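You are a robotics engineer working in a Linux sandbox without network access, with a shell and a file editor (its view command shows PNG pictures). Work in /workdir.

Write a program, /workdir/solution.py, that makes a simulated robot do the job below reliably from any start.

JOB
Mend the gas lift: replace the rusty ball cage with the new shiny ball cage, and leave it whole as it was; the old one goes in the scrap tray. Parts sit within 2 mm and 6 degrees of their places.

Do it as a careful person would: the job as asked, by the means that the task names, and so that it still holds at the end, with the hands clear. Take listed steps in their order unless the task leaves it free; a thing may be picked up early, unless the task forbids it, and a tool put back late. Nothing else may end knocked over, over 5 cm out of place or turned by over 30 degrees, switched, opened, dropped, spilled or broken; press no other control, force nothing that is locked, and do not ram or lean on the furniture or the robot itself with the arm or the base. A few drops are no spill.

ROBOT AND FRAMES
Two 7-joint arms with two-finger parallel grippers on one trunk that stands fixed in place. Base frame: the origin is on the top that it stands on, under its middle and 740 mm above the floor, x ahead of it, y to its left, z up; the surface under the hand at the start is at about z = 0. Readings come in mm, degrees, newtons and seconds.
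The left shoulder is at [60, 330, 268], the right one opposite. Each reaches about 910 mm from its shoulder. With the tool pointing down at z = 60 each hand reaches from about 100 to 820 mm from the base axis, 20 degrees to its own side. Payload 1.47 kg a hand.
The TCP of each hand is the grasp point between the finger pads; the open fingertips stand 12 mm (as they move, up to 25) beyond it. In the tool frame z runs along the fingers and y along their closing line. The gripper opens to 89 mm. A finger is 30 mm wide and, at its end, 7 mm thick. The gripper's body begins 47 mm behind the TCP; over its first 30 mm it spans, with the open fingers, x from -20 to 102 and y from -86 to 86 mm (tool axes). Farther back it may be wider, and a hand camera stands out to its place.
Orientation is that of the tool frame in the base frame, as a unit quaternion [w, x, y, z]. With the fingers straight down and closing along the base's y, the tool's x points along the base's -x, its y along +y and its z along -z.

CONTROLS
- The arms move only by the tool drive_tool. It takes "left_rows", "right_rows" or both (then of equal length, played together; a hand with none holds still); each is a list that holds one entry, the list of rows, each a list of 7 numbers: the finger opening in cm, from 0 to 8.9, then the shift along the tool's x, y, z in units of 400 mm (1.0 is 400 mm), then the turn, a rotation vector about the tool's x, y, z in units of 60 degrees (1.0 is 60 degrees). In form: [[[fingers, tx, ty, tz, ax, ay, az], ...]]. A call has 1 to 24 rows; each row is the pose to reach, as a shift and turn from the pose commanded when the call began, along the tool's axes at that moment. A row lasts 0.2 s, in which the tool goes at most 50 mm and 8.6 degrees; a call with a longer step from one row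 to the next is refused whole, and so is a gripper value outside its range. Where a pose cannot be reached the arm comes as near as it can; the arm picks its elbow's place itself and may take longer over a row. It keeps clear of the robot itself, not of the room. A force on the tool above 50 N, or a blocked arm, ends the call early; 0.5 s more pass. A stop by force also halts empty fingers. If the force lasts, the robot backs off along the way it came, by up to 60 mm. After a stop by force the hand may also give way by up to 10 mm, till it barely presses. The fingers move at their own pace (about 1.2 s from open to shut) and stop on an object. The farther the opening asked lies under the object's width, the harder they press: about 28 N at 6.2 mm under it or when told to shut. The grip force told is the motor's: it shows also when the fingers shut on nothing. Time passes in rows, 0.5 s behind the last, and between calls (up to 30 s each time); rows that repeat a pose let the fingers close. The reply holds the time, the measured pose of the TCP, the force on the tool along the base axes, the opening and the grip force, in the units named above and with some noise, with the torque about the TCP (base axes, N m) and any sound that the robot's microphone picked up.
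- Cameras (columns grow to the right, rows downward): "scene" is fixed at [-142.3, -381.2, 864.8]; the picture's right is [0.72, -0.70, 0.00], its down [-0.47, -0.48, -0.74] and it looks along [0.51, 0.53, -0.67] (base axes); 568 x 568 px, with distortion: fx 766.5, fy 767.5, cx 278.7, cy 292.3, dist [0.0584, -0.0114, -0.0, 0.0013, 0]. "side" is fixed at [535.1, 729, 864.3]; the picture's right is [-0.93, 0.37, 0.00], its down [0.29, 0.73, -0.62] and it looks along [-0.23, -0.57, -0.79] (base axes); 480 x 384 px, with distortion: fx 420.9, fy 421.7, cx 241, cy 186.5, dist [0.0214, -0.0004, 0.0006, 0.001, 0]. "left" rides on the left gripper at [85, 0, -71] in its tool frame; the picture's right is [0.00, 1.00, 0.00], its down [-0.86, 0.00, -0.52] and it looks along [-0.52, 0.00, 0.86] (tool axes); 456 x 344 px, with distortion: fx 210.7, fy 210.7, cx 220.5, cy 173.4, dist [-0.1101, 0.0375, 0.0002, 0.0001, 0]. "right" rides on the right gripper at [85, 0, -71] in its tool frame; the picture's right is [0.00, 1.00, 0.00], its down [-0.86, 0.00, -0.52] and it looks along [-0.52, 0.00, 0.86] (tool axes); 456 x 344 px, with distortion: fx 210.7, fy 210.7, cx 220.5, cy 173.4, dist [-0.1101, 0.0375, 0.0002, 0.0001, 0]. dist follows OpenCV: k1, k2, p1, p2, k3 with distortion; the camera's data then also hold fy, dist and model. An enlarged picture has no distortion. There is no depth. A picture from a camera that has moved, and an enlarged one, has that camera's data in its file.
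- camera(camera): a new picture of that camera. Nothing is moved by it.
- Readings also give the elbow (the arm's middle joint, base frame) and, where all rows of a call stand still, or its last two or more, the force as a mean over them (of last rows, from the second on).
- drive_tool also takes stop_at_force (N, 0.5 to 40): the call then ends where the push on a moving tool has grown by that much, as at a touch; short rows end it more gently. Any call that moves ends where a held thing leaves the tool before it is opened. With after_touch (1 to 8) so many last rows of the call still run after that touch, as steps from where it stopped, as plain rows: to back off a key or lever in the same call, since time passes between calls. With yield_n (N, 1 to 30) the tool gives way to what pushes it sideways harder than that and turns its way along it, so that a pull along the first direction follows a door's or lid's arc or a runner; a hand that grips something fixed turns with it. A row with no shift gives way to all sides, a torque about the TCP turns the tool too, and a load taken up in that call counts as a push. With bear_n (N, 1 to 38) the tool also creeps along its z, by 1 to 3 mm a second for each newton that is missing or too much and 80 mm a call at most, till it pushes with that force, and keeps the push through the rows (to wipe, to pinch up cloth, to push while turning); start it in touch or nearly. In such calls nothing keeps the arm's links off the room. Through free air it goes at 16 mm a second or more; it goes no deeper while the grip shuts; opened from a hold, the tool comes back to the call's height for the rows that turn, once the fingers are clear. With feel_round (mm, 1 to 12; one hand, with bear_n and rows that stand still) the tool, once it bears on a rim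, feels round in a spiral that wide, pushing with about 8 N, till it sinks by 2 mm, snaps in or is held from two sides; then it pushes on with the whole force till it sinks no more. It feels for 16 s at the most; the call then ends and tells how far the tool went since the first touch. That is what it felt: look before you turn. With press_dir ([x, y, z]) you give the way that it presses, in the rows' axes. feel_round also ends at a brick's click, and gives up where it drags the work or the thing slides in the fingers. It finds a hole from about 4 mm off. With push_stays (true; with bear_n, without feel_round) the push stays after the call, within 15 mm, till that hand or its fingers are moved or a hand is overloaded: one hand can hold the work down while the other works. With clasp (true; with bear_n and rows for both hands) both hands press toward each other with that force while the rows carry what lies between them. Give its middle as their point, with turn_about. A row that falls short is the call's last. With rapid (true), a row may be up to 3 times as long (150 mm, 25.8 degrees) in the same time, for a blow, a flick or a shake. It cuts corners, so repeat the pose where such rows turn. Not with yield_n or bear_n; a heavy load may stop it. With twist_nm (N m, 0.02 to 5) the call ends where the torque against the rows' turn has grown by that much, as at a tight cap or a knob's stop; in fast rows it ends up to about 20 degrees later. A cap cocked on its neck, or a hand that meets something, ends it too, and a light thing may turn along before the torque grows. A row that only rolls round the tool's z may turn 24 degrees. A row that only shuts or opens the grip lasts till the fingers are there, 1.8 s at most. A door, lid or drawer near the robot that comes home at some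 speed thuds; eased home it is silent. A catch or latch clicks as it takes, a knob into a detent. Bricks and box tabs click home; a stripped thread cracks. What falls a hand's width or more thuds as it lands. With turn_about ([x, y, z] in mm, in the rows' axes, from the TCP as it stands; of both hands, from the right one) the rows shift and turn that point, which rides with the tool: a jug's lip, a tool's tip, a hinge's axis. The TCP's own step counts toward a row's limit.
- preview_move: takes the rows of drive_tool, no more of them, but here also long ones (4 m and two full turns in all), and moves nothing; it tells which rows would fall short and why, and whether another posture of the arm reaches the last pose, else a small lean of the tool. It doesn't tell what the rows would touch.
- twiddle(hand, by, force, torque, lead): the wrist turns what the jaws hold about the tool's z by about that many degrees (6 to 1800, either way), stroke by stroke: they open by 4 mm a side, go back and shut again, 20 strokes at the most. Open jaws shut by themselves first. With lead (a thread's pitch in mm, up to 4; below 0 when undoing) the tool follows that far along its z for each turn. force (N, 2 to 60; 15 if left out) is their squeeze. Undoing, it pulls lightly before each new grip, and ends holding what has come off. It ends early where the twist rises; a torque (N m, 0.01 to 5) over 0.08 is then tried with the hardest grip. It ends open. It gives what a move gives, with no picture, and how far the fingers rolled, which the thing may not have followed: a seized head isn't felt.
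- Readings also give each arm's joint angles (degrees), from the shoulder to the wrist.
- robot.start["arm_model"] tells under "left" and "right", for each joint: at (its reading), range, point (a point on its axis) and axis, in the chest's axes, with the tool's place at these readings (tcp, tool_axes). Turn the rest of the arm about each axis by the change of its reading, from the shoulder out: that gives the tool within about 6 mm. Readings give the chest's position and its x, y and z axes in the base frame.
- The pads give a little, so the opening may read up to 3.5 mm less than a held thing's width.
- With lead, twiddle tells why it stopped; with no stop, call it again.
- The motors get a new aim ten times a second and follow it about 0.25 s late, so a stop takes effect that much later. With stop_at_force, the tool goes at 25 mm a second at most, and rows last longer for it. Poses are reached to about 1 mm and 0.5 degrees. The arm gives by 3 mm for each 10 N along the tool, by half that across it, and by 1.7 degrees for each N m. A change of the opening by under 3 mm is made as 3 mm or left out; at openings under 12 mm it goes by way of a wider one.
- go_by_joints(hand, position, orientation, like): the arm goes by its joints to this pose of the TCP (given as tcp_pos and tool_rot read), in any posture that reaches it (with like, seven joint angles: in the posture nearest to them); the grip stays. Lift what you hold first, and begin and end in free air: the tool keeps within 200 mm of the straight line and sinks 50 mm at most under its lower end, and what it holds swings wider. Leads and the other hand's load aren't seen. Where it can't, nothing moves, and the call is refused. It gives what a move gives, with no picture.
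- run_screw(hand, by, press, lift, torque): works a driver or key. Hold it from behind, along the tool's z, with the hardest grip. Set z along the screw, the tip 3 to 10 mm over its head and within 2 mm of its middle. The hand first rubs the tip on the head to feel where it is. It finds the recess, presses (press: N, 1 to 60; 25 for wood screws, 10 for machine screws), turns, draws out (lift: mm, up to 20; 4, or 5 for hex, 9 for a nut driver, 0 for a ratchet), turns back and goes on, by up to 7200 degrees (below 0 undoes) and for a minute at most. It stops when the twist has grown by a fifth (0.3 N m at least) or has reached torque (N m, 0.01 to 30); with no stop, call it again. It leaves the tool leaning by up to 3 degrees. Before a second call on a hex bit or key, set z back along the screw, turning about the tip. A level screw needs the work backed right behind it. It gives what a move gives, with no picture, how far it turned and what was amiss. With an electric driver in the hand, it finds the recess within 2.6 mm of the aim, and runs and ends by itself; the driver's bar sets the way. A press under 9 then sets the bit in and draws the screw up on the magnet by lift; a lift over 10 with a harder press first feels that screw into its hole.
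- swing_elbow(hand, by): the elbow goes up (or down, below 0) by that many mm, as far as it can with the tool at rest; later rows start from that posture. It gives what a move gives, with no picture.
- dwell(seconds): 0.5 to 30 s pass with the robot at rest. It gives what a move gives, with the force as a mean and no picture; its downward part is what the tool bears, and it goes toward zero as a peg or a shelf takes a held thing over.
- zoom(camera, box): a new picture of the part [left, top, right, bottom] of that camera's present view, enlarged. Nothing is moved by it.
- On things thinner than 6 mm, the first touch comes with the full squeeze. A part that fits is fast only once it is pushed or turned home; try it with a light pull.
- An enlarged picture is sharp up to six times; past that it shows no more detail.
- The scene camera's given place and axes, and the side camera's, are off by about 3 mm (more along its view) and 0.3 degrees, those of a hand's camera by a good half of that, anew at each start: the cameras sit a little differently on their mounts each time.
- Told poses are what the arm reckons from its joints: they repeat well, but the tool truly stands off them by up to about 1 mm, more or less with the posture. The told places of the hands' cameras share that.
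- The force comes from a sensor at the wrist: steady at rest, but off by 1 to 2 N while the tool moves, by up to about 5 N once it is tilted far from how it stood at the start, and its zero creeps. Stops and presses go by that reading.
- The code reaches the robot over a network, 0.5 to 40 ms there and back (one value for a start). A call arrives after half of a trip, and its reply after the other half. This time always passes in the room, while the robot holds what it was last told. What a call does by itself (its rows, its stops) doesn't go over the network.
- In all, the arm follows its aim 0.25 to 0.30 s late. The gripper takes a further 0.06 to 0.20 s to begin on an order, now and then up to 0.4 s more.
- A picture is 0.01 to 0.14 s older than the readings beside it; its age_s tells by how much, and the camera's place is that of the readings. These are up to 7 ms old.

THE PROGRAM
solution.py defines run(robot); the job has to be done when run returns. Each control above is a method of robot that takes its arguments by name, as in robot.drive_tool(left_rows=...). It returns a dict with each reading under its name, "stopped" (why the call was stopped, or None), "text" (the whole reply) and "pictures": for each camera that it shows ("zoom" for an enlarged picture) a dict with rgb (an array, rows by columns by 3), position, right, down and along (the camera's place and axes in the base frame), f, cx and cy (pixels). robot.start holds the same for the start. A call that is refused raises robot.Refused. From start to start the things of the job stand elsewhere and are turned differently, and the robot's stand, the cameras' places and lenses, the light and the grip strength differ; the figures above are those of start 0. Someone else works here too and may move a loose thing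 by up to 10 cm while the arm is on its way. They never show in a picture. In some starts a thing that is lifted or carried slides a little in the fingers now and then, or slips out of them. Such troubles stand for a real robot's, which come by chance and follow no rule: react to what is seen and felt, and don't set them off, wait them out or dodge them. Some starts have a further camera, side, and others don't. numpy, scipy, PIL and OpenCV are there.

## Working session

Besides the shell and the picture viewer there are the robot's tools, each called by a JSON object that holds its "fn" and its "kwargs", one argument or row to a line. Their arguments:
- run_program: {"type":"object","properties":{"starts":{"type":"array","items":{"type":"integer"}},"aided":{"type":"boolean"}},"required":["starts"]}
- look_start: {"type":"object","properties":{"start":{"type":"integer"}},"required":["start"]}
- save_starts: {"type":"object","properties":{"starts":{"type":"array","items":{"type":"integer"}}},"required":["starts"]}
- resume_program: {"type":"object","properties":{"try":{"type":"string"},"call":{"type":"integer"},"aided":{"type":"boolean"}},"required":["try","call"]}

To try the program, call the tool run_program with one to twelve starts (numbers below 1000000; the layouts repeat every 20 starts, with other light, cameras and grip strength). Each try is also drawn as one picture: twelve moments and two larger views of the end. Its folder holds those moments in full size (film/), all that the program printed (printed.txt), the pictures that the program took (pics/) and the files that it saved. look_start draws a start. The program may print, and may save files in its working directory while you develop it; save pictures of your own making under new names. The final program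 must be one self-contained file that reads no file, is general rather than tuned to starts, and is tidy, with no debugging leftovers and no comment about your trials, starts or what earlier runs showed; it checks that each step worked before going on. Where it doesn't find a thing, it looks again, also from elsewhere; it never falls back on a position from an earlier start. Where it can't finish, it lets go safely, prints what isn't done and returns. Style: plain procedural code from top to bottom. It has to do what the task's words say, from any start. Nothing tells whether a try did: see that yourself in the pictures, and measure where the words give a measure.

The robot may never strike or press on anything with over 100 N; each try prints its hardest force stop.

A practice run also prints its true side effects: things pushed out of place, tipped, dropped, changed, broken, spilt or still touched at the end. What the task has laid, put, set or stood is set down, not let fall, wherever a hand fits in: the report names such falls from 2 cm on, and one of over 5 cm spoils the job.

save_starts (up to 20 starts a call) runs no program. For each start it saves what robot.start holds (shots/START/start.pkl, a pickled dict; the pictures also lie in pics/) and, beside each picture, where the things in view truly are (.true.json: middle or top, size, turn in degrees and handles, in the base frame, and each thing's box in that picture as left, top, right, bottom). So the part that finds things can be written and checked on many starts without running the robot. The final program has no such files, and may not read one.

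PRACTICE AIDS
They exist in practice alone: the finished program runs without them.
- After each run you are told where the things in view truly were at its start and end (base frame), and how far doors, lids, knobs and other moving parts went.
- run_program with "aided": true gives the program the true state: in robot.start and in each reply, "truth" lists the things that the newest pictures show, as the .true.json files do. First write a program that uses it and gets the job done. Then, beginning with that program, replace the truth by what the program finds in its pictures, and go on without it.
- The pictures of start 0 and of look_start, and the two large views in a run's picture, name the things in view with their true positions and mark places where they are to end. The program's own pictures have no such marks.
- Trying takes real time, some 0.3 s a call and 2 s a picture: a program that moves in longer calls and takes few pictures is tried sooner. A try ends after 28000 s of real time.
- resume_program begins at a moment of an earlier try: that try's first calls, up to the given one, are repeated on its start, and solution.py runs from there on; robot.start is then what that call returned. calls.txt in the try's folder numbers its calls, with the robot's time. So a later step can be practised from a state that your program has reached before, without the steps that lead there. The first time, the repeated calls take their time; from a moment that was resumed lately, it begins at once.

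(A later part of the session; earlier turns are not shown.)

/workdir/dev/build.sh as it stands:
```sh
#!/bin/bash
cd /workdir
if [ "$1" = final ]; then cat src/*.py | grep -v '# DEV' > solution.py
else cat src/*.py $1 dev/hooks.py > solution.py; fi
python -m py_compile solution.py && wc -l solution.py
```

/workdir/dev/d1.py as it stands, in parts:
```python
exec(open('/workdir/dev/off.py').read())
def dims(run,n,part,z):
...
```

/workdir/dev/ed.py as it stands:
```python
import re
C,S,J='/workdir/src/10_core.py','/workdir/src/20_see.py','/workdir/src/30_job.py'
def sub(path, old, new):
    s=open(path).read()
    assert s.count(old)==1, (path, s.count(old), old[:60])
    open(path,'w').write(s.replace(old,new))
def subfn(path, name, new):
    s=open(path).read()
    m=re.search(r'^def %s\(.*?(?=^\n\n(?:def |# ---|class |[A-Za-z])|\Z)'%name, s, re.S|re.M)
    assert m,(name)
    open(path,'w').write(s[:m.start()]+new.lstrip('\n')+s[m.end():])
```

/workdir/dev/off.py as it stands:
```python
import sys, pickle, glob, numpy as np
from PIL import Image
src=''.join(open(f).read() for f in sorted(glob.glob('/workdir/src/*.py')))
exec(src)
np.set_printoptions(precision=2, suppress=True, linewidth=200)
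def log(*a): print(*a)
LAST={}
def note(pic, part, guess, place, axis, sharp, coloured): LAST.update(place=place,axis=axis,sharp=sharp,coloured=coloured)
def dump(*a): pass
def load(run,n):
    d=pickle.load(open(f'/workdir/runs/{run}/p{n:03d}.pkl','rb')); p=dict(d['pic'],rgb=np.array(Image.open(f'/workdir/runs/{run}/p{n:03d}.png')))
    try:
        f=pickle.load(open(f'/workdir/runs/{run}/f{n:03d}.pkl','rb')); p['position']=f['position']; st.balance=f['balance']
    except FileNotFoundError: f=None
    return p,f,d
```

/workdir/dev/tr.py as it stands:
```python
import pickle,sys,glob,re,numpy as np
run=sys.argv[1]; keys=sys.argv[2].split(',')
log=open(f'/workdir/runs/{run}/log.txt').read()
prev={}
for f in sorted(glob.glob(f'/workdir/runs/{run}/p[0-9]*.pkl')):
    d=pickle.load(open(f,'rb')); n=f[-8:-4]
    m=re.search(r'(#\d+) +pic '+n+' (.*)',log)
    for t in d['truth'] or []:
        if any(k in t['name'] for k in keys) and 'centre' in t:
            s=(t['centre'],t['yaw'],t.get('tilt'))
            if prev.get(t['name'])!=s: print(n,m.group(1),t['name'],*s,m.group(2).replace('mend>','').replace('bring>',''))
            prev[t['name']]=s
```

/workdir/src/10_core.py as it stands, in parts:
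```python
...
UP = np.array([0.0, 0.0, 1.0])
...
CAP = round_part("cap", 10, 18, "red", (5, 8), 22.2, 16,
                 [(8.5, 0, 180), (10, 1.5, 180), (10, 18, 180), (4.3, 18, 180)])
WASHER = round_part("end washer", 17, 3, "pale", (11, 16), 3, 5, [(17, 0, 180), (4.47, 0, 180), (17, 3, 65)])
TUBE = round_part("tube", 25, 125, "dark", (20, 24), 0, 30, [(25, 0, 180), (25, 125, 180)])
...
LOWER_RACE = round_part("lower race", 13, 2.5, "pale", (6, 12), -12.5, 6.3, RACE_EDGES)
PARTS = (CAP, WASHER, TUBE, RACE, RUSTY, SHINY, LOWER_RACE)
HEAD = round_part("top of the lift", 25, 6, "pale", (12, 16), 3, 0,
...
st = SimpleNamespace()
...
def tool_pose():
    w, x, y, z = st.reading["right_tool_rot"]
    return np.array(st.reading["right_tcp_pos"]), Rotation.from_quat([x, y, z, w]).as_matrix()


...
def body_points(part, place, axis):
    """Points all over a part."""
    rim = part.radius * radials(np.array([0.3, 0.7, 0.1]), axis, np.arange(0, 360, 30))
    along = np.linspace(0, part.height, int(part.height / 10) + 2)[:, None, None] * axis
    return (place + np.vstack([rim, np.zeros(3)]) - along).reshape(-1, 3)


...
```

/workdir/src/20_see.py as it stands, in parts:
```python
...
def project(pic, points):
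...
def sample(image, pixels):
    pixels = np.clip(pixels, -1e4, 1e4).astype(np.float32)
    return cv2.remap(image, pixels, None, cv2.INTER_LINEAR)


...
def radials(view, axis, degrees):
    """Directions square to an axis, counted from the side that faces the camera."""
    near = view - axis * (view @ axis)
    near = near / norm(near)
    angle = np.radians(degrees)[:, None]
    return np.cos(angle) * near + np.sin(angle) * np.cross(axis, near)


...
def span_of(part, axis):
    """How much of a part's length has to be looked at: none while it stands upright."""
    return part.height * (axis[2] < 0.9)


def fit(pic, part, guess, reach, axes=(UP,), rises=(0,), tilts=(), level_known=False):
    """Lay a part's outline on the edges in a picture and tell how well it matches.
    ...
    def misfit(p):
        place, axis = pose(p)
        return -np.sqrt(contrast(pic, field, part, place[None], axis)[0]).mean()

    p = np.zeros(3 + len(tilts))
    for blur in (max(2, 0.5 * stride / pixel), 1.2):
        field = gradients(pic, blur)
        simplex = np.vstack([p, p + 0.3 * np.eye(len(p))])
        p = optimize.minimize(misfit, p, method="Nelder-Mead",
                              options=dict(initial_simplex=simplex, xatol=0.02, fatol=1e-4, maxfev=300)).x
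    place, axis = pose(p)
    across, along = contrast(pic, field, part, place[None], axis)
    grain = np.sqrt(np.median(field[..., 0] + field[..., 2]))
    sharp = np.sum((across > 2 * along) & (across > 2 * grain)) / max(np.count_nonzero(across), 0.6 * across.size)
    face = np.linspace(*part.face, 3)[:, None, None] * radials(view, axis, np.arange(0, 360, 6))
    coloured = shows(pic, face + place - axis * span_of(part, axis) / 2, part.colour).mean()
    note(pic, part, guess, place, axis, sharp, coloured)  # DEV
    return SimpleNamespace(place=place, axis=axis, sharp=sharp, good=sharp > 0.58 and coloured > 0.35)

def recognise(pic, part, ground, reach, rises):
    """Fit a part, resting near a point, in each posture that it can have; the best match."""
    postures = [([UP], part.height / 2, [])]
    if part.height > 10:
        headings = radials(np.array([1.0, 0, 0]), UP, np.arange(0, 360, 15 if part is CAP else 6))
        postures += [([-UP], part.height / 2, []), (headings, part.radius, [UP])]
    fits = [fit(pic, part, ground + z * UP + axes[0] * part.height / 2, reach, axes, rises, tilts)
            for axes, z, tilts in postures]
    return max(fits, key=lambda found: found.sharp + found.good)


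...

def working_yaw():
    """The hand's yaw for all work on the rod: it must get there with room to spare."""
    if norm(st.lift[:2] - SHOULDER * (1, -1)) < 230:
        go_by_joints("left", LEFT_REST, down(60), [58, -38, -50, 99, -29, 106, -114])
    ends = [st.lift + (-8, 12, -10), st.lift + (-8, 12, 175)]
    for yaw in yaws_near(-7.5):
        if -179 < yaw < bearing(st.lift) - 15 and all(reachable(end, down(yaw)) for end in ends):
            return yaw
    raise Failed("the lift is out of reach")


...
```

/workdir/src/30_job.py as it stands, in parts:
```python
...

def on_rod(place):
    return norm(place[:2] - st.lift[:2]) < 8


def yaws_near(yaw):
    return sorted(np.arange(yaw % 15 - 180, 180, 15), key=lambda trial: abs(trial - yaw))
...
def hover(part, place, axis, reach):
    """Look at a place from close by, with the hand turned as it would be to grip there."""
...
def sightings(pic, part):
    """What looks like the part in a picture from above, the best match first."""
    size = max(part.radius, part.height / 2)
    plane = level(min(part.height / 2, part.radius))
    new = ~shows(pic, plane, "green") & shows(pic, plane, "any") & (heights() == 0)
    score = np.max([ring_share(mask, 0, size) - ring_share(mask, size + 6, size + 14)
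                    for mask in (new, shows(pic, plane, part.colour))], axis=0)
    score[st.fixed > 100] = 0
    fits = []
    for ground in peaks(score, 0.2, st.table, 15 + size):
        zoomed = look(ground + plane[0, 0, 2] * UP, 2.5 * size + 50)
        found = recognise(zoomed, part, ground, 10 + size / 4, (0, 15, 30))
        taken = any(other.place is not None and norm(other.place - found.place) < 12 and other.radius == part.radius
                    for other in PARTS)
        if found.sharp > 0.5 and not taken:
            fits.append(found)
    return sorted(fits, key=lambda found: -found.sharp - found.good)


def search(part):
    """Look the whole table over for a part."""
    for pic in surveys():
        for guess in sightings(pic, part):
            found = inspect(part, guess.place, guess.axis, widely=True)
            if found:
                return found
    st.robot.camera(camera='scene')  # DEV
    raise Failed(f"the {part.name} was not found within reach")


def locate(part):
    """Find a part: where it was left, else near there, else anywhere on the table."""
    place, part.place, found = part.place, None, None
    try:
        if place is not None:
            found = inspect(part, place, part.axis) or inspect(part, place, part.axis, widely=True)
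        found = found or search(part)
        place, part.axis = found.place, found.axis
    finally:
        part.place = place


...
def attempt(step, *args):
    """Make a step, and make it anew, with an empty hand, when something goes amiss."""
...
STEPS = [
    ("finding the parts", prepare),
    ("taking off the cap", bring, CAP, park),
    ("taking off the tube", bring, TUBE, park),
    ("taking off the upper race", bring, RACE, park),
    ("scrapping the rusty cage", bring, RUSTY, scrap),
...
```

View /workdir/pics/a.png

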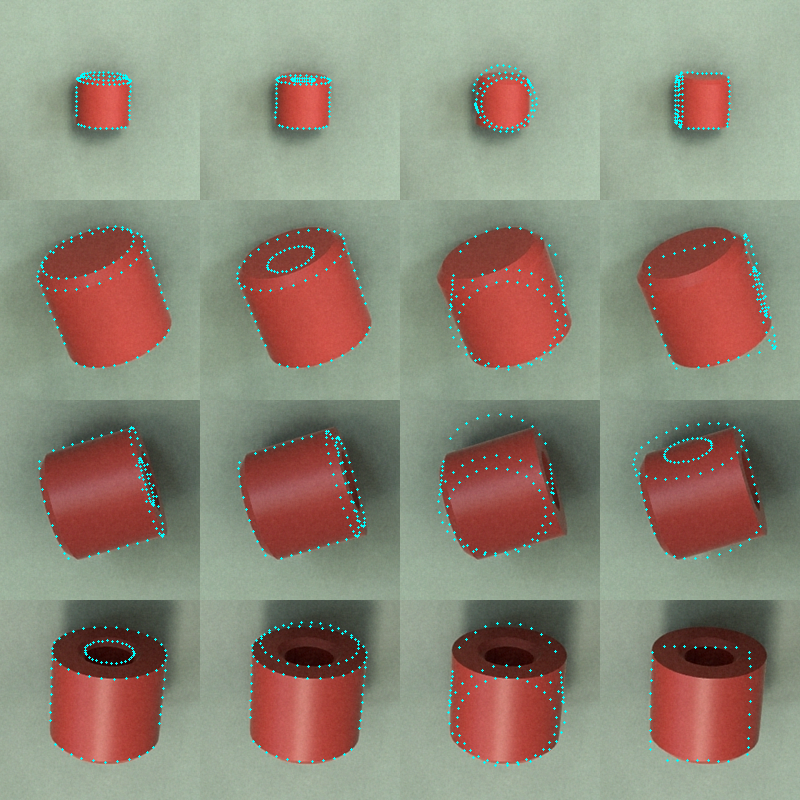

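```bash
cd /workdir; python - <<'EOF'
import sys; sys.path.insert(0,'/workdir/dev')
from ed import *
sub(C,'(4.3, 18, 180)','(4.3, 16.5, 180)')
subfn(S,'recognise','''
def right_way_round(pic, part, found):
    """Turn a fit end for end if the end that faces the camera says so: the open end is dark within."""
    middle = found.place - found.axis * part.height / 2
    view = pic["position"] - middle
    toward = found.axis * np.sign(view @ found.axis)
    rings = np.array(part.mouth)[:, None, None] * radials(view, toward, np.arange(0, 360, 10))
    inner, outer = np.median(sample(pic["rgb"], project(pic, middle + toward * part.height / 2 + rings)).sum(-1), 1)
    log('   mouth', part.name, inner, outer, round(inner / outer, 2), 'seen', round(view @ toward / norm(view), 2))  # DEV
    found.axis = -toward if inner < 0.8 * outer else toward
    found.place = middle + found.axis * part.height / 2


def recognise(pic, part, ground, reach, rises):
    """Fit a part, resting near a point, in each posture that it can have; the best match."""
    postures = [([UP], part.height / 2, [])]
    if part.height > 10 and not on_rod(ground):
        headings = radials(np.array([1.0, 0, 0]), UP, np.arange(0, 360, 15 if part is CAP else 6))
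        postures += [(headings, part.radius, [UP])] + [([-UP], part.height / 2, [])] * (part is CAP)
    fits = [fit(pic, part, ground + z * UP + axes[0] * part.height / 2, reach, axes, rises, tilts)
            for axes, z, tilts in postures]
    found = max(fits, key=lambda one: one.sharp + one.good)
    if len(postures) > 1 and (part is CAP or span_of(part, found.axis)):
        right_way_round(pic, part, found)
    return found
''')
sub(C,'''PARTS = (CAP,''','''CAP.mouth, TUBE.mouth = (2, 7.5), (12, 23.8)      # radii within and on the rim of the open end
PARTS = (CAP,''')
sub(J,'''def on_rod(place):
    return norm(place[:2] - st.lift[:2]) < 8


''','')
sub(S,'''def working_yaw():''','''def on_rod(place):
    return norm(place[:2] - st.lift[:2]) < 8


def working_yaw():''')
subfn(J,'inspect','''
def inspect(part, place, axis=UP, reach=5):
    """Measure a part that should be near a place; None if it is not there."""
    for _ in range(3):
        pic = hover(part, place, axis, reach)
        if pic is None:
            return None
        ground = np.r_[(place - axis * part.height / 2)[:2], body_points(part, place, axis)[:, 2].min()]
        found = recognise(pic, part, ground, reach, (0,) if reach <= 5 else (-12, -6, 0, 6, 12))
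        if not found.good:
            return None
        if reach <= 5 and norm(found.place - place) < 4:
            break
        place, axis, reach = found.place, found.axis, 5
    return found
''')
sub(J,'guess.axis, widely=True)','guess.axis, 15)')
sub(J,'part.axis, widely=True)','part.axis, 15)')
EOF
cat > dev/inj.py <<'EOF'

# fault injection: open the fingers in the k-th flight leg of a chosen carry
CHOICES = [('cap', 1), ('tube', 1), ('upper race', 1), ('rusty cage', 1), ('shiny cage', 1), ('upper race', 2), ('tube', 2), ('cap', 2)]
PICK = None
_drive, _take = drive, take
INJ = SimpleNamespace(rng=None, target=None, count={}, legs=0, done=False)
def take(part):
    if INJ.rng is None:
        INJ.rng = np.random.default_rng(int(st.robot.start['pictures']['right']['rgb'].sum()))
        pick = PICK or range(8)
        INJ.target = CHOICES[pick[INJ.rng.integers(len(pick))]]
        INJ.where = INJ.rng.uniform(10, 280)
        log('INJECT plan', INJ.target, INJ.where)
    INJ.armed = False
    _take(part)
    INJ.count[part.name] = INJ.count.get(part.name, 0) + 1
    INJ.armed = (part.name, INJ.count[part.name]) == INJ.target and not INJ.done
    INJ.path = 0
def drive(steps, **how):
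    if st.held and getattr(INJ, 'armed', False) and not INJ.done and not how:
        d = [norm(s[:3]) * 400 for s in steps]
        if INJ.path + d[-1] > INJ.where:
            k = next(i for i in range(len(d)) if INJ.path + d[i] > INJ.where)
            part, st.held = st.held, None
            _drive(steps[:k + 1])
            log('INJECT drop', part.name, tool_pose()[0])
            INJ.done = True
            st.opening = 2 * part.radius + 8; _drive([np.zeros(6)])
            st.held, st.opening = part, 0
            return _drive([np.zeros(6)])
        INJ.path += d[-1]
    return _drive(steps, **how)
EOF
dev/build.sh; cat > dev/t2.py <<'EOF'
exec(open('/workdir/dev/off.py').read())
run='026_start0'
st.balance=load(run,6)[1]['balance']; st.bias=np.zeros(3); st.lift=np.array([0,0,0])
for n in (9,10,12,14):
    p,f,d=load(run,n)
    r=recognise(p,CAP,np.array([343,-60,0.]),15,(-12,-6,0,6,12))
    print(n,r.place,r.axis,round(r.sharp,2),r.good)
for f in sorted(glob.glob('runs/025*/f*.pkl')):
    d=pickle.load(open(f,'rb'))
    if d['part']=='cap' and d['guess'][2]<25 and np.random.rand()<0.4:
        p,f,_=load(f.split('/')[1],int(f[-7:-4]))
        r=recognise(p,CAP,f['guess']-18*UP,5,(0,)); print(r.place-f['place'],r.axis,round(r.sharp,2))
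EOF
python dev/t2.py | paste - - | cut -c1-150
```

```text
1124 solution.py
   mouth cap 256.0 252.0 1.02 seen 0.09	9 [336.06 -72.27  24.29] [-0.02 -1.    0.  ] 0.73 True
   mouth cap 239.0 245.5 0.97 seen 0.47	10 [328.6  -61.85  10.27] [-1.    0.02  0.  ] 0.85 True
   mouth cap 184.5 196.0 0.94 seen 0.13	12 [349.94 -59.24  16.92] [ 1.   -0.08 -0.  ] 0.71 True
   mouth cap 70.0 146.5 0.48 seen 0.49	14 [330.7  -64.23  10.68] [-1.    0.02  0.  ] 0.91 True
   mouth cap 324.0 323.0 1.0 seen 0.86	[0. 0. 0.] [0. 0. 1.] 0.98
   mouth cap 130.5 180.0 0.72 seen 0.1	[  6.75   9.27 -15.39] [ 0.92  0.39 -0.  ] 0.8
   mouth cap 592.0 586.0 1.01 seen 0.02	[ 21.86 -34.2   31.24] [ 0.95  0.32 -0.  ] 0.7
   mouth cap 136.5 177.0 0.77 seen 0.1	[  5.17  15.47 -22.55] [ 0.92  0.39 -0.  ] 0.8
   mouth cap 642.5 639.5 1.0 seen 0.02	[  53.85 -129.97  114.72] [ 0.95  0.32 -0.  ] 0.7
   mouth cap 417.0 417.5 1.0 seen 0.21	[ -6.26  -0.95 -23.  ] [-1.    0.02 -0.  ] 0.43
   mouth cap 248.5 244.5 1.02 seen 0.08	[ -5.44 -16.82   5.65] [-0.93 -0.36  0.  ] 0.88
   mouth cap 374.0 375.5 1.0 seen 0.42	[ 20.68  19.62 -23.76] [ 0.39 -0.92 -0.  ] 0.01
   mouth cap 400.0 401.0 1.0 seen 0.22	[  2.79  14.99 -65.89] [-1.   -0.04 -0.  ] 0.48
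   mouth cap 567.0 561.0 1.01 seen 0.01	[  46.88 -109.15   98.88] [ 0.95  0.32 -0.  ] 0.7
   mouth cap 321.5 341.5 0.94 seen 0.06	[ 18.76  11.49 -16.93] [ 0.89 -0.46  0.  ] 0.54
   mouth cap 253.5 241.5 1.05 seen 0.08	[ -5.76 -15.92   4.97] [-0.93 -0.36  0.  ] 0.89
   mouth cap 352.5 355.5 0.99 seen 0.66	[  4.13 -35.7  -28.71] [0. 0. 1.] 0.06
   mouth cap 108.0 154.5 0.7 seen 0.1	[  6.01  12.41 -18.76] [ 0.92  0.39 -0.  ] 0.81
   mouth cap 615.0 616.5 1.0 seen 0.01	[  484107.18 -1441088.76  1392438.9 ] [ 0.95  0.32 -0.  ] 0.7
   mouth cap 208.5 237.0 0.88 seen 0.02	[-17.48  23.69 -56.97] [0.57 0.82 0.  ] 0.67
   mouth cap 136.0 167.0 0.81 seen 0.1	[-10.48   5.06 -18.83] [-0.92 -0.39  0.  ] 0.79
   mouth cap 649.0 649.0 1.0 seen 0.02	[ 9.6   2.65 -8.49] [ 0.95  0.31 -0.  ] 0.7
   mouth cap 348.0 346.0 1.01 seen 0.02	[  4.12 -14.16 -35.09] [ 0.86 -0.51  0.  ] 0.61
   mouth cap 180.0 178.0 1.01 seen 0.01	[-25.2  -18.14  12.46] [ 0.79 -0.62 -0.  ] 0.7
   mouth cap 205.5 221.0 0.93 seen 0.26	[ 52.87   1.19 -44.88] [ 0.12  0.99 -0.  ] 0.56
   mouth cap 344.5 344.0 1.0 seen 0.85	[0. 0. 0.] [0. 0. 1.] 0.94
   mouth cap 312.0 314.0 0.99 seen 0.85	[0. 0. 0.] [0. 0. 1.] 0.99
   mouth cap 325.5 327.0 1.0 seen 0.86	[0. 0. 0.] [0. 0. 1.] 0.97
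   mouth cap 304.0 303.0 1.0 seen 0.88	[0. 0. 0.] [0. 0. 1.] 0.96
   mouth cap 333.0 331.5 1.0 seen 0.86	[0. 0. 0.] [0. 0. 1.] 1.0
   mouth cap 336.0 334.0 1.01 seen 0.86	[0. 0. 0.] [0. 0. 1.] 0.96
   mouth cap 329.5 318.0 1.04 seen 0.87	[0. 0. 0.] [0. 0. 1.] 0.98
   mouth cap 307.5 302.0 1.02 seen 0.87	[0. 0. 0.] [0. 0. 1.] 0.98
   mouth cap 267.0 264.0 1.01 seen 0.85	[0. 0. 0.] [0. 0. 1.] 0.94
   mouth cap 299.0 299.5 1.0 seen 0.85	[0. 0. 0.] [0. 0. 1.] 0.98
   mouth cap 271.0 274.0 0.99 seen 0.86	[0. 0. 0.] [0. 0. 1.] 0.96
   mouth cap 312.5 309.0 1.01 seen 0.87	[0. 0. 0.] [0. 0. 1.] 0.96
   mouth cap 239.5 243.0 0.99 seen 0.86	[0. 0. 0.] [0. 0. 1.] 0.98
   mouth cap 249.0 248.0 1.0 seen 0.87	[0. 0. 0.] [0. 0. 1.] 0.96
   mouth cap 255.0 254.0 1.0 seen 0.86	[0. 0. 0.] [0. 0. 1.] 0.98
```

```bash
cd /workdir; python - <<'EOF'
import sys; sys.path.insert(0,'/workdir/dev')
from ed import *
sub(S,'''method="Nelder-Mead",
''','''method="Nelder-Mead", bounds=[(-6, 6)] * len(p),
''')
sub(J,'''        if found.sharp > 0.5 and not taken:''','''        if not taken and (found.good or (part.height < 10 and found.sharp > 0.55)):''')
EOF
dev/build.sh dev/inj.py
```

```text
1156 solution.py
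```

{"fn": "run_program", "kwargs": {
  "starts": [41,42,43,44,45,46,47,48],
  "aided": true
}}

```text
start 41: the program ran to its end; ended at 400 s after 381 calls; force stops 0; side effects: none; picture: runs/027_start41/film.png
truly, at the start (base frame, mm): shiny ball cage middle [305.0, -30.0, 25.0], turned -90.0 degrees; lift tube middle [375.0, 100.0, 107.0], turned -90.0 degrees; end washer middle [375.0, 100.0, 171.0], turned -90.0 degrees; retaining cap middle [375.0, 100.0, 183.0], turned -90.0 degrees; scrap tray top [238.0, -118.0, 4.0], turned 93.0 degrees; leaflet middle [570.0, 87.0, 133.0], turned -75.0 degrees; scrap tray middle [238.0, -118.0, 13.0], turned 93.0 degrees
truly, at the end (base frame, mm): shiny ball cage middle [375.0, 101.0, 160.0], turned -64.0 degrees; lift tube middle [375.0, 101.0, 107.0], turned -86.0 degrees; end washer middle [375.0, 100.0, 171.0], turned -81.0 degrees; retaining cap middle [375.0, 100.0, 183.0], turned -84.0 degrees; rusty ball cage middle [238.0, -118.0, 7.0], turned -84.0 degrees; scrap tray top [238.0, -118.0, 4.0], turned 93.0 degrees; scrap tray middle [238.0, -118.0, 13.0], turned 93.0 degrees; leaflet middle [570.0, 87.0, 133.0], turned -75.0 degrees
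Once more: the rusty cage did not come free.
Once more: the shiny cage slipped out of the fingers.
Once more: the washer had shifted on the tube.
Done.

start 42: the program ran to its end; ended at 301 s after 283 calls; force stops 0; side effects: none; picture: runs/027_start42/film.png
truly, at the start (base frame, mm): shiny ball cage middle [205.0, -80.0, 25.0], turned -90.0 degrees; lift tube middle [275.0, 50.0, 107.0], turned -90.0 degrees; end washer middle [275.0, 50.0, 171.0], turned -90.0 degrees; retaining cap middle [275.0, 50.0, 183.0], turned -90.0 degrees; scrap tray top [247.0, -244.0, 4.0], turned -66.0 degrees; leaflet middle [536.0, 104.0, 133.0], turned -83.0 degrees; scrap tray middle [247.0, -244.0, 13.0], turned -66.0 degrees
truly, at the end (base frame, mm): shiny ball cage middle [275.0, 50.0, 160.0], turned -94.0 degrees; lift tube middle [275.0, 50.0, 107.0], turned -90.0 degrees; end washer middle [275.0, 50.0, 171.0], turned -90.0 degrees; retaining cap middle [275.0, 50.0, 183.0], turned -89.0 degrees; rusty ball cage middle [250.0, -248.0, 7.0], turned -89.0 degrees; scrap tray top [247.0, -244.0, 4.0], turned -66.0 degrees; scrap tray middle [247.0, -244.0, 13.0], turned -66.0 degrees; leaflet middle [536.0, 104.0, 133.0], turned -83.0 degrees; pen pot middle [595.0, 540.0, 49.0], turned -90.0 degrees
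Once more: the upper race slipped out of the fingers.
Done.

start 43: the program ran to its end; ended at 319 s after 284 calls; force stops 0; side effects: none; picture: runs/027_start43/film.png
truly, at the start (base frame, mm): shiny ball cage middle [305.0, -130.0, 25.0], turned -90.0 degrees; lift tube middle [375.0, 0.0, 107.0], turned -90.0 degrees; end washer middle [375.0, 0.0, 171.0], turned -90.0 degrees; retaining cap middle [375.0, 0.0, 183.0], turned -90.0 degrees; scrap tray top [345.0, -252.0, 4.0], turned -85.0 degrees; scrap tray middle [345.0, -252.0, 13.0], turned -85.0 degrees
truly, at the end (base frame, mm): shiny ball cage middle [375.0, 0.0, 160.0], turned -91.0 degrees; lift tube middle [375.0, 0.0, 107.0], turned -90.0 degrees; end washer middle [375.0, 0.0, 171.0], turned -90.0 degrees; retaining cap middle [375.0, 0.0, 183.0], turned -81.0 degrees; rusty ball cage middle [343.0, -253.0, 7.0], turned -87.0 degrees; scrap tray top [345.0, -252.0, 4.0], turned -85.0 degrees; scrap tray middle [345.0, -252.0, 13.0], turned -85.0 degrees; leaflet middle [627.0, 5.0, 133.0], turned -75.0 degrees
Once more: the cap slipped out of the fingers.
Done.

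start 44: the program ran to its end; ended at 363 s after 320 calls; force stops 0; side effects: gl cap on the floor; picture: runs/027_start44/film.png
truly, at the start (base frame, mm): shiny ball cage middle [305.0, -180.0, 25.0], turned -90.0 degrees; lift tube middle [375.0, -50.0, 107.0], turned -90.0 degrees; end washer middle [375.0, -50.0, 171.0], turned -90.0 degrees; retaining cap middle [375.0, -50.0, 183.0], turned -90.0 degrees; scrap tray top [265.0, -317.0, 4.0], turned -75.0 degrees; leaflet middle [568.0, 60.0, 133.0], turned -87.0 degrees; scrap tray middle [265.0, -317.0, 13.0], turned -75.0 degrees
truly, at the end (base frame, mm): shiny ball cage middle [375.0, -50.0, 160.0], turned -86.0 degrees; lift tube middle [375.0, -50.0, 107.0], turned -90.0 degrees; end washer middle [375.0, -50.0, 171.0], turned -90.0 degrees; retaining cap middle [-695.0, -245.0, -730.0], turned -177.0 degrees; rusty ball cage middle [264.0, -319.0, 7.0], turned -87.0 degrees; scrap tray top [265.0, -317.0, 4.0], turned -75.0 degrees; scrap tray middle [265.0, -317.0, 13.0], turned -75.0 degrees
Once more: the cap slipped out of the fingers.
Once more: the cap has to be stood up first.
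Once more: the cap slipped out of the fingers.
Stopped: the cap was not found within reach. Not done: seating the cap, the last look.

start 45: the program ran to its end; ended at 292 s after 282 calls; force stops 0; side effects: none; picture: runs/027_start45/film.png
truly, at the start (base frame, mm): shiny ball cage middle [305.0, -130.0, 25.0], turned -90.0 degrees; lift tube middle [375.0, 0.0, 107.0], turned -90.0 degrees; end washer middle [375.0, 0.0, 171.0], turned -90.0 degrees; retaining cap middle [375.0, 0.0, 183.0], turned -90.0 degrees; scrap tray top [481.0, -171.0, 4.0], turned -94.0 degrees; leaflet middle [556.0, 127.0, 133.0], turned -93.0 degrees
truly, at the end (base frame, mm): shiny ball cage middle [375.0, 0.0, 160.0], turned -88.0 degrees; lift tube middle [374.0, 0.0, 107.0], turned -90.0 degrees; end washer middle [375.0, 0.0, 171.0], turned -90.0 degrees; retaining cap middle [375.0, 0.0, 183.0], turned -89.0 degrees; rusty ball cage middle [484.0, -171.0, 7.0], turned -90.0 degrees; scrap tray top [481.0, -171.0, 4.0], turned -94.0 degrees; scrap tray middle [481.0, -171.0, 13.0], turned -94.0 degrees; leaflet middle [556.0, 127.0, 133.0], turned -93.0 degrees
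Once more: the upper race slipped out of the fingers.
Done.

start 46: the program ran to its end; ended at 390 s after 356 calls; force stops 0; side effects: none; picture: runs/027_start46/film.png
truly, at the start (base frame, mm): shiny ball cage middle [305.0, -130.0, 25.0], turned -90.0 degrees; lift tube middle [375.0, 0.0, 107.0], turned -90.0 degrees; end washer middle [375.0, 0.0, 171.0], turned -90.0 degrees; retaining cap middle [375.0, 0.0, 183.0], turned -90.0 degrees; scrap tray top [416.0, -157.0, 4.0], turned 28.0 degrees; leaflet middle [644.0, 44.0, 133.0], turned -85.0 degrees
truly, at the end (base frame, mm): shiny ball cage middle [375.0, 0.0, 160.0], turned -88.0 degrees; lift tube middle [375.0, 0.0, 107.0], turned -89.0 degrees; end washer middle [375.0, 0.0, 171.0], turned -89.0 degrees; retaining cap middle [375.0, 0.0, 183.0], turned -97.0 degrees; rusty ball cage middle [418.0, -162.0, 7.0], turned -88.0 degrees; scrap tray top [416.0, -157.0, 4.0], turned 28.0 degrees; scrap tray middle [416.0, -157.0, 13.0], turned 28.0 degrees
Once more: the rusty cage did not come free.
Once more: the cap slipped out of the fingers.
Once more: the cap has to be stood up first.
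Done.

start 47: the program ran to its end; ended at 296 s after 324 calls; force stops 1, the hardest at 50 N; side effects: none; picture: runs/027_start47/film.png
truly, at the start (base frame, mm): shiny ball cage middle [305.0, -80.0, 25.0], turned -90.0 degrees; lift tube middle [375.0, 50.0, 107.0], turned -90.0 degrees; end washer middle [375.0, 50.0, 171.0], turned -90.0 degrees; retaining cap middle [375.0, 50.0, 183.0], turned -90.0 degrees; scrap tray top [426.0, -129.0, 4.0], turned -122.0 degrees; leaflet middle [665.0, 134.0, 133.0], turned -91.0 degrees
truly, at the end (base frame, mm): rubber buffer middle [375.0, 50.0, 145.0], turned -87.0 degrees; bearing race middle [375.0, 50.0, 156.0], turned -85.0 degrees; shiny ball cage middle [331.0, -120.0, 3.0], turned -145.0 degrees; bearing race middle [269.0, 60.0, 19.0], turned -89.0 degrees; lift tube middle [470.0, 141.0, 63.0], turned -90.0 degrees; end washer middle [470.0, 141.0, 127.0], turned -90.0 degrees; retaining cap middle [269.0, 61.0, 9.0], turned -89.0 degrees; rusty ball cage middle [434.0, -123.0, 7.0], turned -88.0 degrees; scrap tray top [431.0, -120.0, 4.0], turned -123.0 degrees; scrap tray middle [431.0, -120.0, 13.0], turned -123.0 degrees; leaflet middle [665.0, 134.0, 133.0], turned -91.0 degrees; sticky notes middle [665.0, -400.0, 5.0], turned -98.0 degrees
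Once more: the rusty cage did not come free.
Once more: the rusty cage did not come free.
Once more: the shiny cage slipped out of the fingers.
Once more: the fingers met something above the shiny cage.
Once more: the fingers met something above the shiny cage.
Once more: the fingers met something above the shiny cage.
Once more: the fingers met something above the shiny cage.
Once more: the fingers met something above the shiny cage.
Once more: the fingers met something above the shiny cage.
Once more: the fingers met something above the shiny cage.
Once more: the fingers met something above the shiny cage.
Once more: the fingers met something above the shiny cage.
Once more: the fingers met something above the shiny cage.
Once more: the fingers met something above the shiny cage.
Once more: the fingers met something above the shiny cage.
Once more: the fingers met something above the shiny cage.
Stopped: it went amiss too often. Not done: seating the shiny cage, seating the upper race, seating the tube, seating the end washer, seating the cap, the last look.

start 48: the program ran to its end; ended at 293 s after 316 calls; force stops 2, the hardest at 50 N; side effects: gl cage old was dropped, not set down; picture: runs/027_start48/film.png
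truly, at the start (base frame, mm): shiny ball cage middle [305.0, -130.0, 25.0], turned -90.0 degrees; lift tube middle [375.0, 0.0, 107.0], turned -90.0 degrees; end washer middle [375.0, 0.0, 171.0], turned -90.0 degrees; retaining cap middle [375.0, 0.0, 183.0], turned -90.0 degrees; scrap tray top [390.0, -247.0, 4.0], turned -52.0 degrees; leaflet middle [627.0, 104.0, 133.0], turned -80.0 degrees; scrap tray middle [390.0, -247.0, 13.0], turned -52.0 degrees
truly, at the end (base frame, mm): rubber buffer middle [375.0, 0.0, 145.0], turned -90.0 degrees; bearing race middle [375.0, 0.0, 156.0], turned -82.0 degrees; shiny ball cage middle [305.0, -130.0, 25.0], turned -90.0 degrees; bearing race middle [271.0, 10.0, 19.0], turned -90.0 degrees; lift tube middle [451.0, -98.0, 63.0], turned -88.0 degrees; end washer middle [451.0, -98.0, 127.0], turned -88.0 degrees; retaining cap middle [271.0, 10.0, 9.0], turned -89.0 degrees; rusty ball cage middle [439.0, -242.0, 7.0], turned -168.0 degrees; scrap tray top [462.0, -191.0, 4.0], turned -53.0 degrees; scrap tray middle [462.0, -191.0, 13.0], turned -53.0 degrees; sticky notes middle [665.0, -450.0, 5.0], turned -98.0 degrees; leaflet middle [627.0, 104.0, 133.0], turned -80.0 degrees
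Once more: the rusty cage did not come free.
Once more: the rusty cage did not come free.
Once more: the rusty cage did not come free.
Once more: the rusty cage did not come free.
Once more: the rusty cage slipped out of the fingers.
Once more: the hand was held up on its way.
Once more: the fingers met something above the rusty cage.
Once more: the fingers met something above the rusty cage.
Once more: the fingers met something above the rusty cage.
Once more: the fingers met something above the rusty cage.
Once more: the hand was held up on its way.
Once more: the hand was held up on its way.
Once more: the fingers met something above the rusty cage.
Once more: the fingers met something above the rusty cage.
Stopped: it went amiss too often. Not done: scrapping the rusty cage, seating the lower race, seating the shiny cage, seating the upper race, seating the tube, seating the end washer, seating the cap, the last look.
```

```bash
cd /workdir; for s in 41 42 43 44 45 46 47 48; do echo "== $s $(grep 'INJECT drop' runs/027_start$s/log.txt) $(grep -A400 'INJECT drop' runs/027_start$s/log.txt | grep -m1 -B1 -E 'take>grip>' | grep -o -E 'got=.*sharp=....|p=\[[^]]*\]' | head -1)"; done; echo; grep -A75 'INJECT drop' runs/027_start44/log.txt | grep -v "pic p" | cut -c1-200 | sed -e 's/attempt>//' | tail -42
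```

```text
== 41 INJECT drop shiny cage [334.   22.9 242.3] got=[350.7  -95.43   4.58] axis=[0. 0. 1.] sharp=1.00
== 42 INJECT drop upper race [167.1  50.7 152.8] got=[168.05  50.77  20.01] axis=[0. 0. 1.] sharp=0.97
== 43 INJECT drop cap [268.2  10.2 110.5] p=[271.1, 10.7, 77.5]
== 44 INJECT drop cap [271.3 -51.  217.6] p=[258.0, -164.8, 81.8]
== 45 INJECT drop upper race [269.3  -0.2 153. ] got=[269.9   -0.62  20.11] axis=[0. 0. 1.] sharp=0.98
== 46 INJECT drop cap [268.9  10.3 189.8] p=[267.0, 52.9, 81.0]
== 47 INJECT drop shiny cage [319.4 -55.2 243.1] got=[ 330.87 -120.16    4.83] axis=[0. 0. 1.] sharp=1.00
== 48  

   FIT p048 cap guess=[ 41.   -30.    10.44] got=[ 36.89 -19.03  43.21] axis=[0.28 0.96 0.  ] sharp=0.34 col=0.00
   FIT p048 cap guess=[ 32.   -30.     0.44] got=[ 32.3  -23.14  30.96] axis=[ 0.  0. -1.] sharp=0.36 col=0.00
   mouth cap 77.5 178.0 0.44 seen 0.88
   FIT p049 cap guess=[ 364.   -178.     18.44] got=[ 352.12 -178.85   38.07] axis=[0. 0. 1.] sharp=0.37 col=0.00
   FIT p049 cap guess=[ 373.   -178.     10.44] got=[ 368.43 -178.72   -5.28] axis=[ 0.04 -1.    0.  ] sharp=0.51 col=0.00
   FIT p049 cap guess=[ 364.   -178.      0.44] got=[ 352.55 -178.68   18.44] axis=[ 0.  0. -1.] sharp=0.29 col=0.00
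   mouth cap 570.5 562.5 1.01 seen 0.15
   FIT p050 cap guess=[14.   48.   18.44] got=[18.85 48.5  18.48] axis=[0. 0. 1.] sharp=0.39 col=0.00
   FIT p050 cap guess=[23.   48.   10.44] got=[25.07 55.68  6.62] axis=[0.58 0.82 0.  ] sharp=0.64 col=0.00
   FIT p050 cap guess=[14.   48.    0.44] got=[ 14.86  51.22 -14.94] axis=[ 0.  0. -1.] sharp=0.30 col=0.00
   mouth cap 290.0 308.5 0.94 seen 0.02
   FIT p051 cap guess=[ 60.   414.    18.44] got=[ 74.39 398.59  31.36] axis=[0. 0. 1.] sharp=0.16 col=0.00
   FIT p051 cap guess=[ 69.   414.    10.44] got=[ 73.67 431.29  -1.13] axis=[0.95 0.32 0.  ] sharp=0.58 col=0.00
   FIT p051 cap guess=[ 60.   414.     0.44] got=[ 68.33 414.87  -1.69] axis=[ 0.  0. -1.] sharp=0.14 col=0.00
   mouth cap 517.0 518.0 1.0 seen 0.02
   FIT p052 cap guess=[ 744.   -610.     18.44] got=[ 734.35 -605.9    17.57] axis=[0. 0. 1.] sharp=0.20 col=0.00
   FIT p052 cap guess=[ 753.   -610.     10.44] got=[ 747.82 -608.97    6.45] axis=[0.73 0.68 0.  ] sharp=0.72 col=0.00
   FIT p052 cap guess=[ 744.   -610.      0.44] got=[ 715.77 -585.33   16.75] axis=[ 0.  0. -1.] sharp=0.20 col=0.00
   mouth cap 413.0 412.0 1.0 seen 0.01
#254 [291.8] mount>bring>locate>search>inspect>hover>fly>drive>drive r p=[257.7, -164.6, 146.0] ypr=[-71.9   0.2   0.1] F=[-0.2, 1.0, -0.3] g=36.0/0.1 J=[ 27 -40  13 164  10  55 -77]
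#255 [293.0] mount>bring>locate>search>inspect>hover>fly>drive>drive r p=[257.4, -163.6, 113.6] ypr=[-71.8   0.3  -0. ] F=[-0.5, 0.8, 0.0] g=36.0/0.0 J=[ 28 -35  14 167  11  47 -77]
   FIT p053 cap guess=[ 256.46 -163.25   18.71] got=[ 256.12 -164.02   19.46] axis=[0. 0. 1.] sharp=0.74 col=1.00
   FIT p053 cap guess=[ 265.46 -163.25   10.71] got=[ 258.85 -173.09    9.12] axis=[ 0.28 -0.96  0.  ] sharp=0.96 col=1.00
   FIT p053 cap guess=[ 256.46 -163.25    0.71] got=[ 256.48 -165.4    -3.08] axis=[ 0.  0. -1.] sharp=0.53 col=1.00
   mouth cap 210.0 272.5 0.77 seen 0.44
#258 [297.0] mount>bring>locate>search>inspect>hover>fly>drive>drive r p=[258.0, -164.8, 81.7] ypr=[-73.6   0.3  -0.1] F=[-0.1, 1.1, 0.0] g=36.0/0.1 J=[ 27 -28  15 170  12  38 -75]
   FIT p054 cap guess=[ 256.3  -164.46   17.33] got=[ 256.18 -164.21   19.04] axis=[0. 0. 1.] sharp=0.70 col=1.00
   FIT p054 cap guess=[ 265.3  -164.46    9.33] got=[ 258.89 -172.95    9.66] axis=[ 0.28 -0.96  0.  ] sharp=0.97 col=1.00
   FIT p054 cap guess=[ 256.3  -164.46   -0.67] got=[ 256.53 -164.97   -1.97] axis=[ 0.  0. -1.] sharp=0.52 col=1.00
   mouth cap 152.0 238.5 0.64 seen 0.51
#261 [298.6] mount>bring>take>take>grip>set_fingers>drive>drive r p=[258.0, -164.8, 81.8] ypr=[-73.6   0.3  -0.1] F=[-0.1, 1.0, 0.2] g=36.0/0.0 J=[ 27 -28  15 170  12  38 -75]
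#262 [300.8] mount>bring>take>take>grip>fly>drive>drive r p=[259.6, -170.6, 56.8] ypr=[-74.   50.1  -0.2] F=[-0.6, 0.6, 0.0] g=36.0/0.0 J=[  46   -8  -43  167   59   52 -154]
#263 [301.8] mount>bring>take>take>grip>fly>drive>drive r p=[259.7, -170.7, 50.6] ypr=[-74.1  50.   -0.3] F=[-0.6, 0.8, 0.1] g=36.0/0.0 J=[  46   -6  -43  166   62   53 -156]
#264 [303.3] mount>bring>take>take>grip>lower>move_z>drive>drive r p=[260.0, -170.1, 39.8] ypr=[-74.   50.1  -0.2] F=[-1.2, 0.5, 0.8] g=36.0/0.1 J=[  47   -1  -43  165   66   54 -161] STOP sto
#265 [304.7] mount>bring>take>take>grip>set_fingers>drive>drive r p=[259.9, -170.1, 39.8] ypr=[-74.   50.1  -0.2] F=[-0.5, 0.7, -0.1] g=18.9/27.9 J=[  47   -1  -43  165   66   54 -161]
#266 [306.5] mount>bring>take>take>move_z>drive>drive r p=[259.7, -170.6, 63.3] ypr=[-74.   50.1  -0.2] F=[-0.3, 0.8, -0.2] g=18.9/27.7 J=[  44  -10  -42  167   57   52 -152]
   FIT p055 cap guess=[ 258.69 -173.45   33.16] got=[ 259.86 -173.25   43.53] axis=[ 0.28 -0.96  0.02] sharp=0.69 col=0.97
   FIT p055 cap guess=[ 259.97 -177.87   37.01] got=[ 259.85 -173.24   43.44] axis=[ 0.28 -0.96  0.02] sharp=0.69 col=0.97
   FIT p055 cap guess=[ 258.69 -173.45   33.16] got=[ 260.56 -171.58   31.5 ] axis=[ 0.28 -0.96  0.02] sharp=0.73 col=1.00
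   FIT p055 cap guess=[ 257.41 -169.03   29.31] got=[ 260.58 -171.58   31.53] axis=[ 0.28 -0.96  0.02] sharp=0.72 col=1.00
   FIT p055 cap guess=[ 256.12 -164.61   25.46] got=[ 260.57 -171.58   31.53] axis=[ 0.28 -0.96  0.02] sharp=0.72 col=1.00
   hang cap [-24.7   -1.71  17.44] -> [-25.15   0.61  19.49] axis [-0.63  0.01 -0.78]
```

```bash
cd /workdir; grep -A60 'INJECT drop' runs/027_start48/log.txt | grep -v "pic p" | cut -c1-190 | sed -e 's/attempt>//' | head -40; grep "tray" runs/027_start48/log.txt
```

```text
   tray [ 388. -245.] [143. 118.] 38
```

```bash
cd /workdir; grep -E "^#" runs/027_start48/log.txt | grep -A34 -m1 -E "scrap>" | grep -v "pic p" | cut -c1-175 | sed -e 's/attempt>//;s/drive>drive/drive/;s/J=.*\]//' ; grep -E "FIT|AGAIN" runs/027_start48/log.txt | grep -E "rusty" | tail -12 | cut -c1-130; python dev/tr.py 027_start48 tray | tail -12
```

```text
#177 [196.8] bring>scrap>fly>drive r p=[373.0, -0.4, 244.7] ypr=[-7.6 -0.1  0.1] F=[0.2, 0.3, 0.0] g=22.9/27.9 
#178 [199.3] bring>scrap>fly>drive r p=[388.3, -245.0, 244.7] ypr=[-7.6 -0.1 -0.2] F=[0.3, 0.2, 0.3] g=0.0/22.7  STOP stopp
#179 [200.7] let_go>set_fingers>drive r p=[388.3, -244.9, 244.7] ypr=[-7.6 -0.1 -0.2] F=[0.4, 0.1, 0.4] g=34.0/0.1 
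#180 [202.0] let_go>move_z>drive r p=[388.3, -245.2, 285.0] ypr=[-7.6 -0.1 -0.2] F=[0.3, 0.3, -0.1] g=34.0/0.1 
#182 [203.0] bring>locate>inspect>hover>fly>drive r p=[389.8, -245.6, 282.4] ypr=[-7.6 -0.1 -0.2] F=[0.4, 0.1, 0.4] g=34.0/0.0 J=[  23  -27   -7  134   -3   74 -
#185 [204.5] bring>locate>inspect>hover>fly>drive r p=[388.9, -245.9, 311.8] ypr=[-7.6 -0.1 -0.2] F=[0.3, 0.0, 0.2] g=34.0/0.1 J=[  23  -28   -7  129   -3   78 -
#188 [207.0] bring>locate>search>surveys>fly>drive r p=[300.0, -99.8, 370.5] ypr=[ 0.  25.   0.1] F=[-0.1, -0.1, 0.0] g=34.0/0.1 J=[  32  -11    1  105   14  107
#197 [212.0] bring>locate>search>inspect>hover>fly>drive r p=[365.0, -299.8, 97.9] ypr=[-52.4   0.1   0.2] F=[0.4, 0.0, 0.5] g=34.0/0.0 J=[  11  -19   -6  160   
#200 [214.4] bring>locate>search>inspect>hover>fly>drive r p=[365.6, -300.5, 68.7] ypr=[-7.7  0.2  0.1] F=[0.3, -0.1, 0.3] g=34.0/0.0 J=[  18  -13  -14  161   -6
#203 [215.4] bring>take>take>grip>set_fingers>drive r p=[365.7, -300.5, 68.9] ypr=[-7.7  0.2  0.1] F=[0.3, 0.0, 0.3] g=34.0/0.1 J=[  18  -14  -14  161   -6   32 
#204 [216.4] bring>take>take>grip>fly>drive r p=[366.2, -300.5, 49.5] ypr=[-7.8  0.6 -0.2] F=[0.1, 0.9, 2.5] g=34.0/0.0  ST
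#205 [217.6] let_go>set_fingers>drive r p=[366.2, -300.5, 49.4] ypr=[-7.8  0.5 -0. ] F=[0.3, 0.1, 0.3] g=44.0/0.0  >> stops
#206 [218.9] let_go>move_z>drive r p=[366.4, -300.3, 89.0] ypr=[-7.8  0.5 -0. ] F=[0.2, -0.2, 0.2] g=44.0/0.1  >> stops so 
#208 [219.9] bring>locate>inspect>hover>fly>drive r p=[366.3, -301.1, 68.3] ypr=[-7.8 -0.1  0.4] F=[0.1, 0.2, 0.3] g=34.0/0.1 J=[  19  -14  -15  161   -6   32 -1
#211 [221.0] bring>take>take>grip>set_fingers>drive r p=[366.3, -301.0, 68.4] ypr=[-7.8 -0.1  0.4] F=[0.2, -0.1, 0.4] g=34.0/0.0 J=[  19  -14  -15  161   -6   32
#212 [221.9] bring>take>take>grip>fly>drive r p=[369.7, -301.5, 44.0] ypr=[-7.7 -0.3  0. ] F=[0.5, -2.6, 10.0] g=35.5/2.0  
#213 [223.3] bring>take>take>grip>lower>move_z>drive r p=[369.2, -301.3, 35.4] ypr=[-7.6 -0.3  0.3] F=[-0.8, 0.3, 3.6] g=35.9/0.1 J=[  20   -6  -16  162   -3   2
#214 [224.2] let_go>set_fingers>drive r p=[369.8, -301.5, 35.2] ypr=[-7.6 -0.3  0.1] F=[-0.1, 0.1, 3.7] g=48.1/0.6  >> stop
#215 [225.6] let_go>move_z>drive r p=[368.6, -301.2, 75.0] ypr=[-7.6 -0.3  0.3] F=[0.5, 0.0, 0.1] g=45.9/0.1  >> stops so f
#217 [226.6] bring>locate>inspect>hover>fly>drive r p=[366.1, -300.9, 68.1] ypr=[-7.6  0.2 -0.2] F=[0.3, -0.1, 0.3] g=34.0/0.1 J=[  19  -13  -14  161   -6   32 -
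#220 [228.0] bring>locate>inspect>hover>fly>drive r p=[366.5, -300.4, 97.7] ypr=[-7.6 -0.  -0.1] F=[0.1, 0.0, 0.3] g=34.0/0.1 J=[  18  -19  -14  160   -7   39 -1
   FIT p053 rusty cage guess=[ 390.61 -274.87    8.6 ] got=[ 393.67 -270.36    8.59] axis=[0. 0. 1.] sharp=0.11 col=0.28
   FIT p054 rusty cage guess=[ 390.61 -274.87    8.6 ] got=[ 407.33 -262.63    8.94] axis=[0. 0. 1.] sharp=1.00 col=1.00
   FIT p055 rusty cage guess=[ 407.33 -262.63    8.94] got=[ 407.2  -262.27    8.85] axis=[0. 0. 1.] sharp=1.00 col=1.00
   FIT p056 rusty cage guess=[ 407.2  -262.27    8.85] got=[ 407.62 -262.45    8.76] axis=[0. 0. 1.] sharp=1.00 col=1.00
   FIT p057 rusty cage guess=[ 407.62 -262.45    8.76] got=[ 412.67 -259.49    7.62] axis=[0. 0. 1.] sharp=0.27 col=0.52
   FIT p058 rusty cage guess=[ 407.62 -262.45    8.76] got=[ 418.65 -255.23    8.79] axis=[0. 0. 1.] sharp=0.99 col=1.00
   FIT p059 rusty cage guess=[ 418.65 -255.23    8.79] got=[ 418.44 -255.23    8.67] axis=[0. 0. 1.] sharp=1.00 col=1.00
AGAIN the fingers met something above the rusty cage
   FIT p060 rusty cage guess=[ 418.44 -255.23    8.67] got=[ 422.07 -252.2     8.19] axis=[0. 0. 1.] sharp=0.31 col=0.51
   FIT p061 rusty cage guess=[ 418.44 -255.23    8.67] got=[ 428.41 -248.38    8.5 ] axis=[0. 0. 1.] sharp=1.00 col=1.00
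   FIT p062 rusty cage guess=[ 428.41 -248.38    8.5 ] got=[ 428.35 -248.39    8.63] axis=[0. 0. 1.] sharp=1.00 col=1.00
AGAIN the fingers met something above the rusty cage
p001 #5 scrap tray [390.0, -247.0, 13.0] -52.0 0 attempt>prepare>explore>surveys
p032 #183 scrap tray [390.0, -248.0, 13.0] -52.0 0 attempt>locate>inspect>hover
p043 #209 scrap tray [390.0, -247.0, 13.0] -52.0 0 attempt>locate>inspect>hover
p044 #218 scrap tray [394.0, -234.0, 13.0] -52.0 0 attempt>locate>inspect>hover
p047 #234 scrap tray [403.0, -227.0, 13.0] -52.0 0 attempt>locate>inspect>hover
p050 #250 scrap tray [415.0, -222.0, 13.0] -52.0 0 attempt>locate>inspect>hover
p053 #265 scrap tray [430.0, -211.0, 13.0] -52.0 0 attempt>locate>inspect>hover
p057 #287 scrap tray [442.0, -205.0, 13.0] -53.0 0 attempt>locate>inspect>hover
p060 #302 scrap tray [452.0, -198.0, 13.0] -53.0 0 attempt>locate>inspect>hover
```

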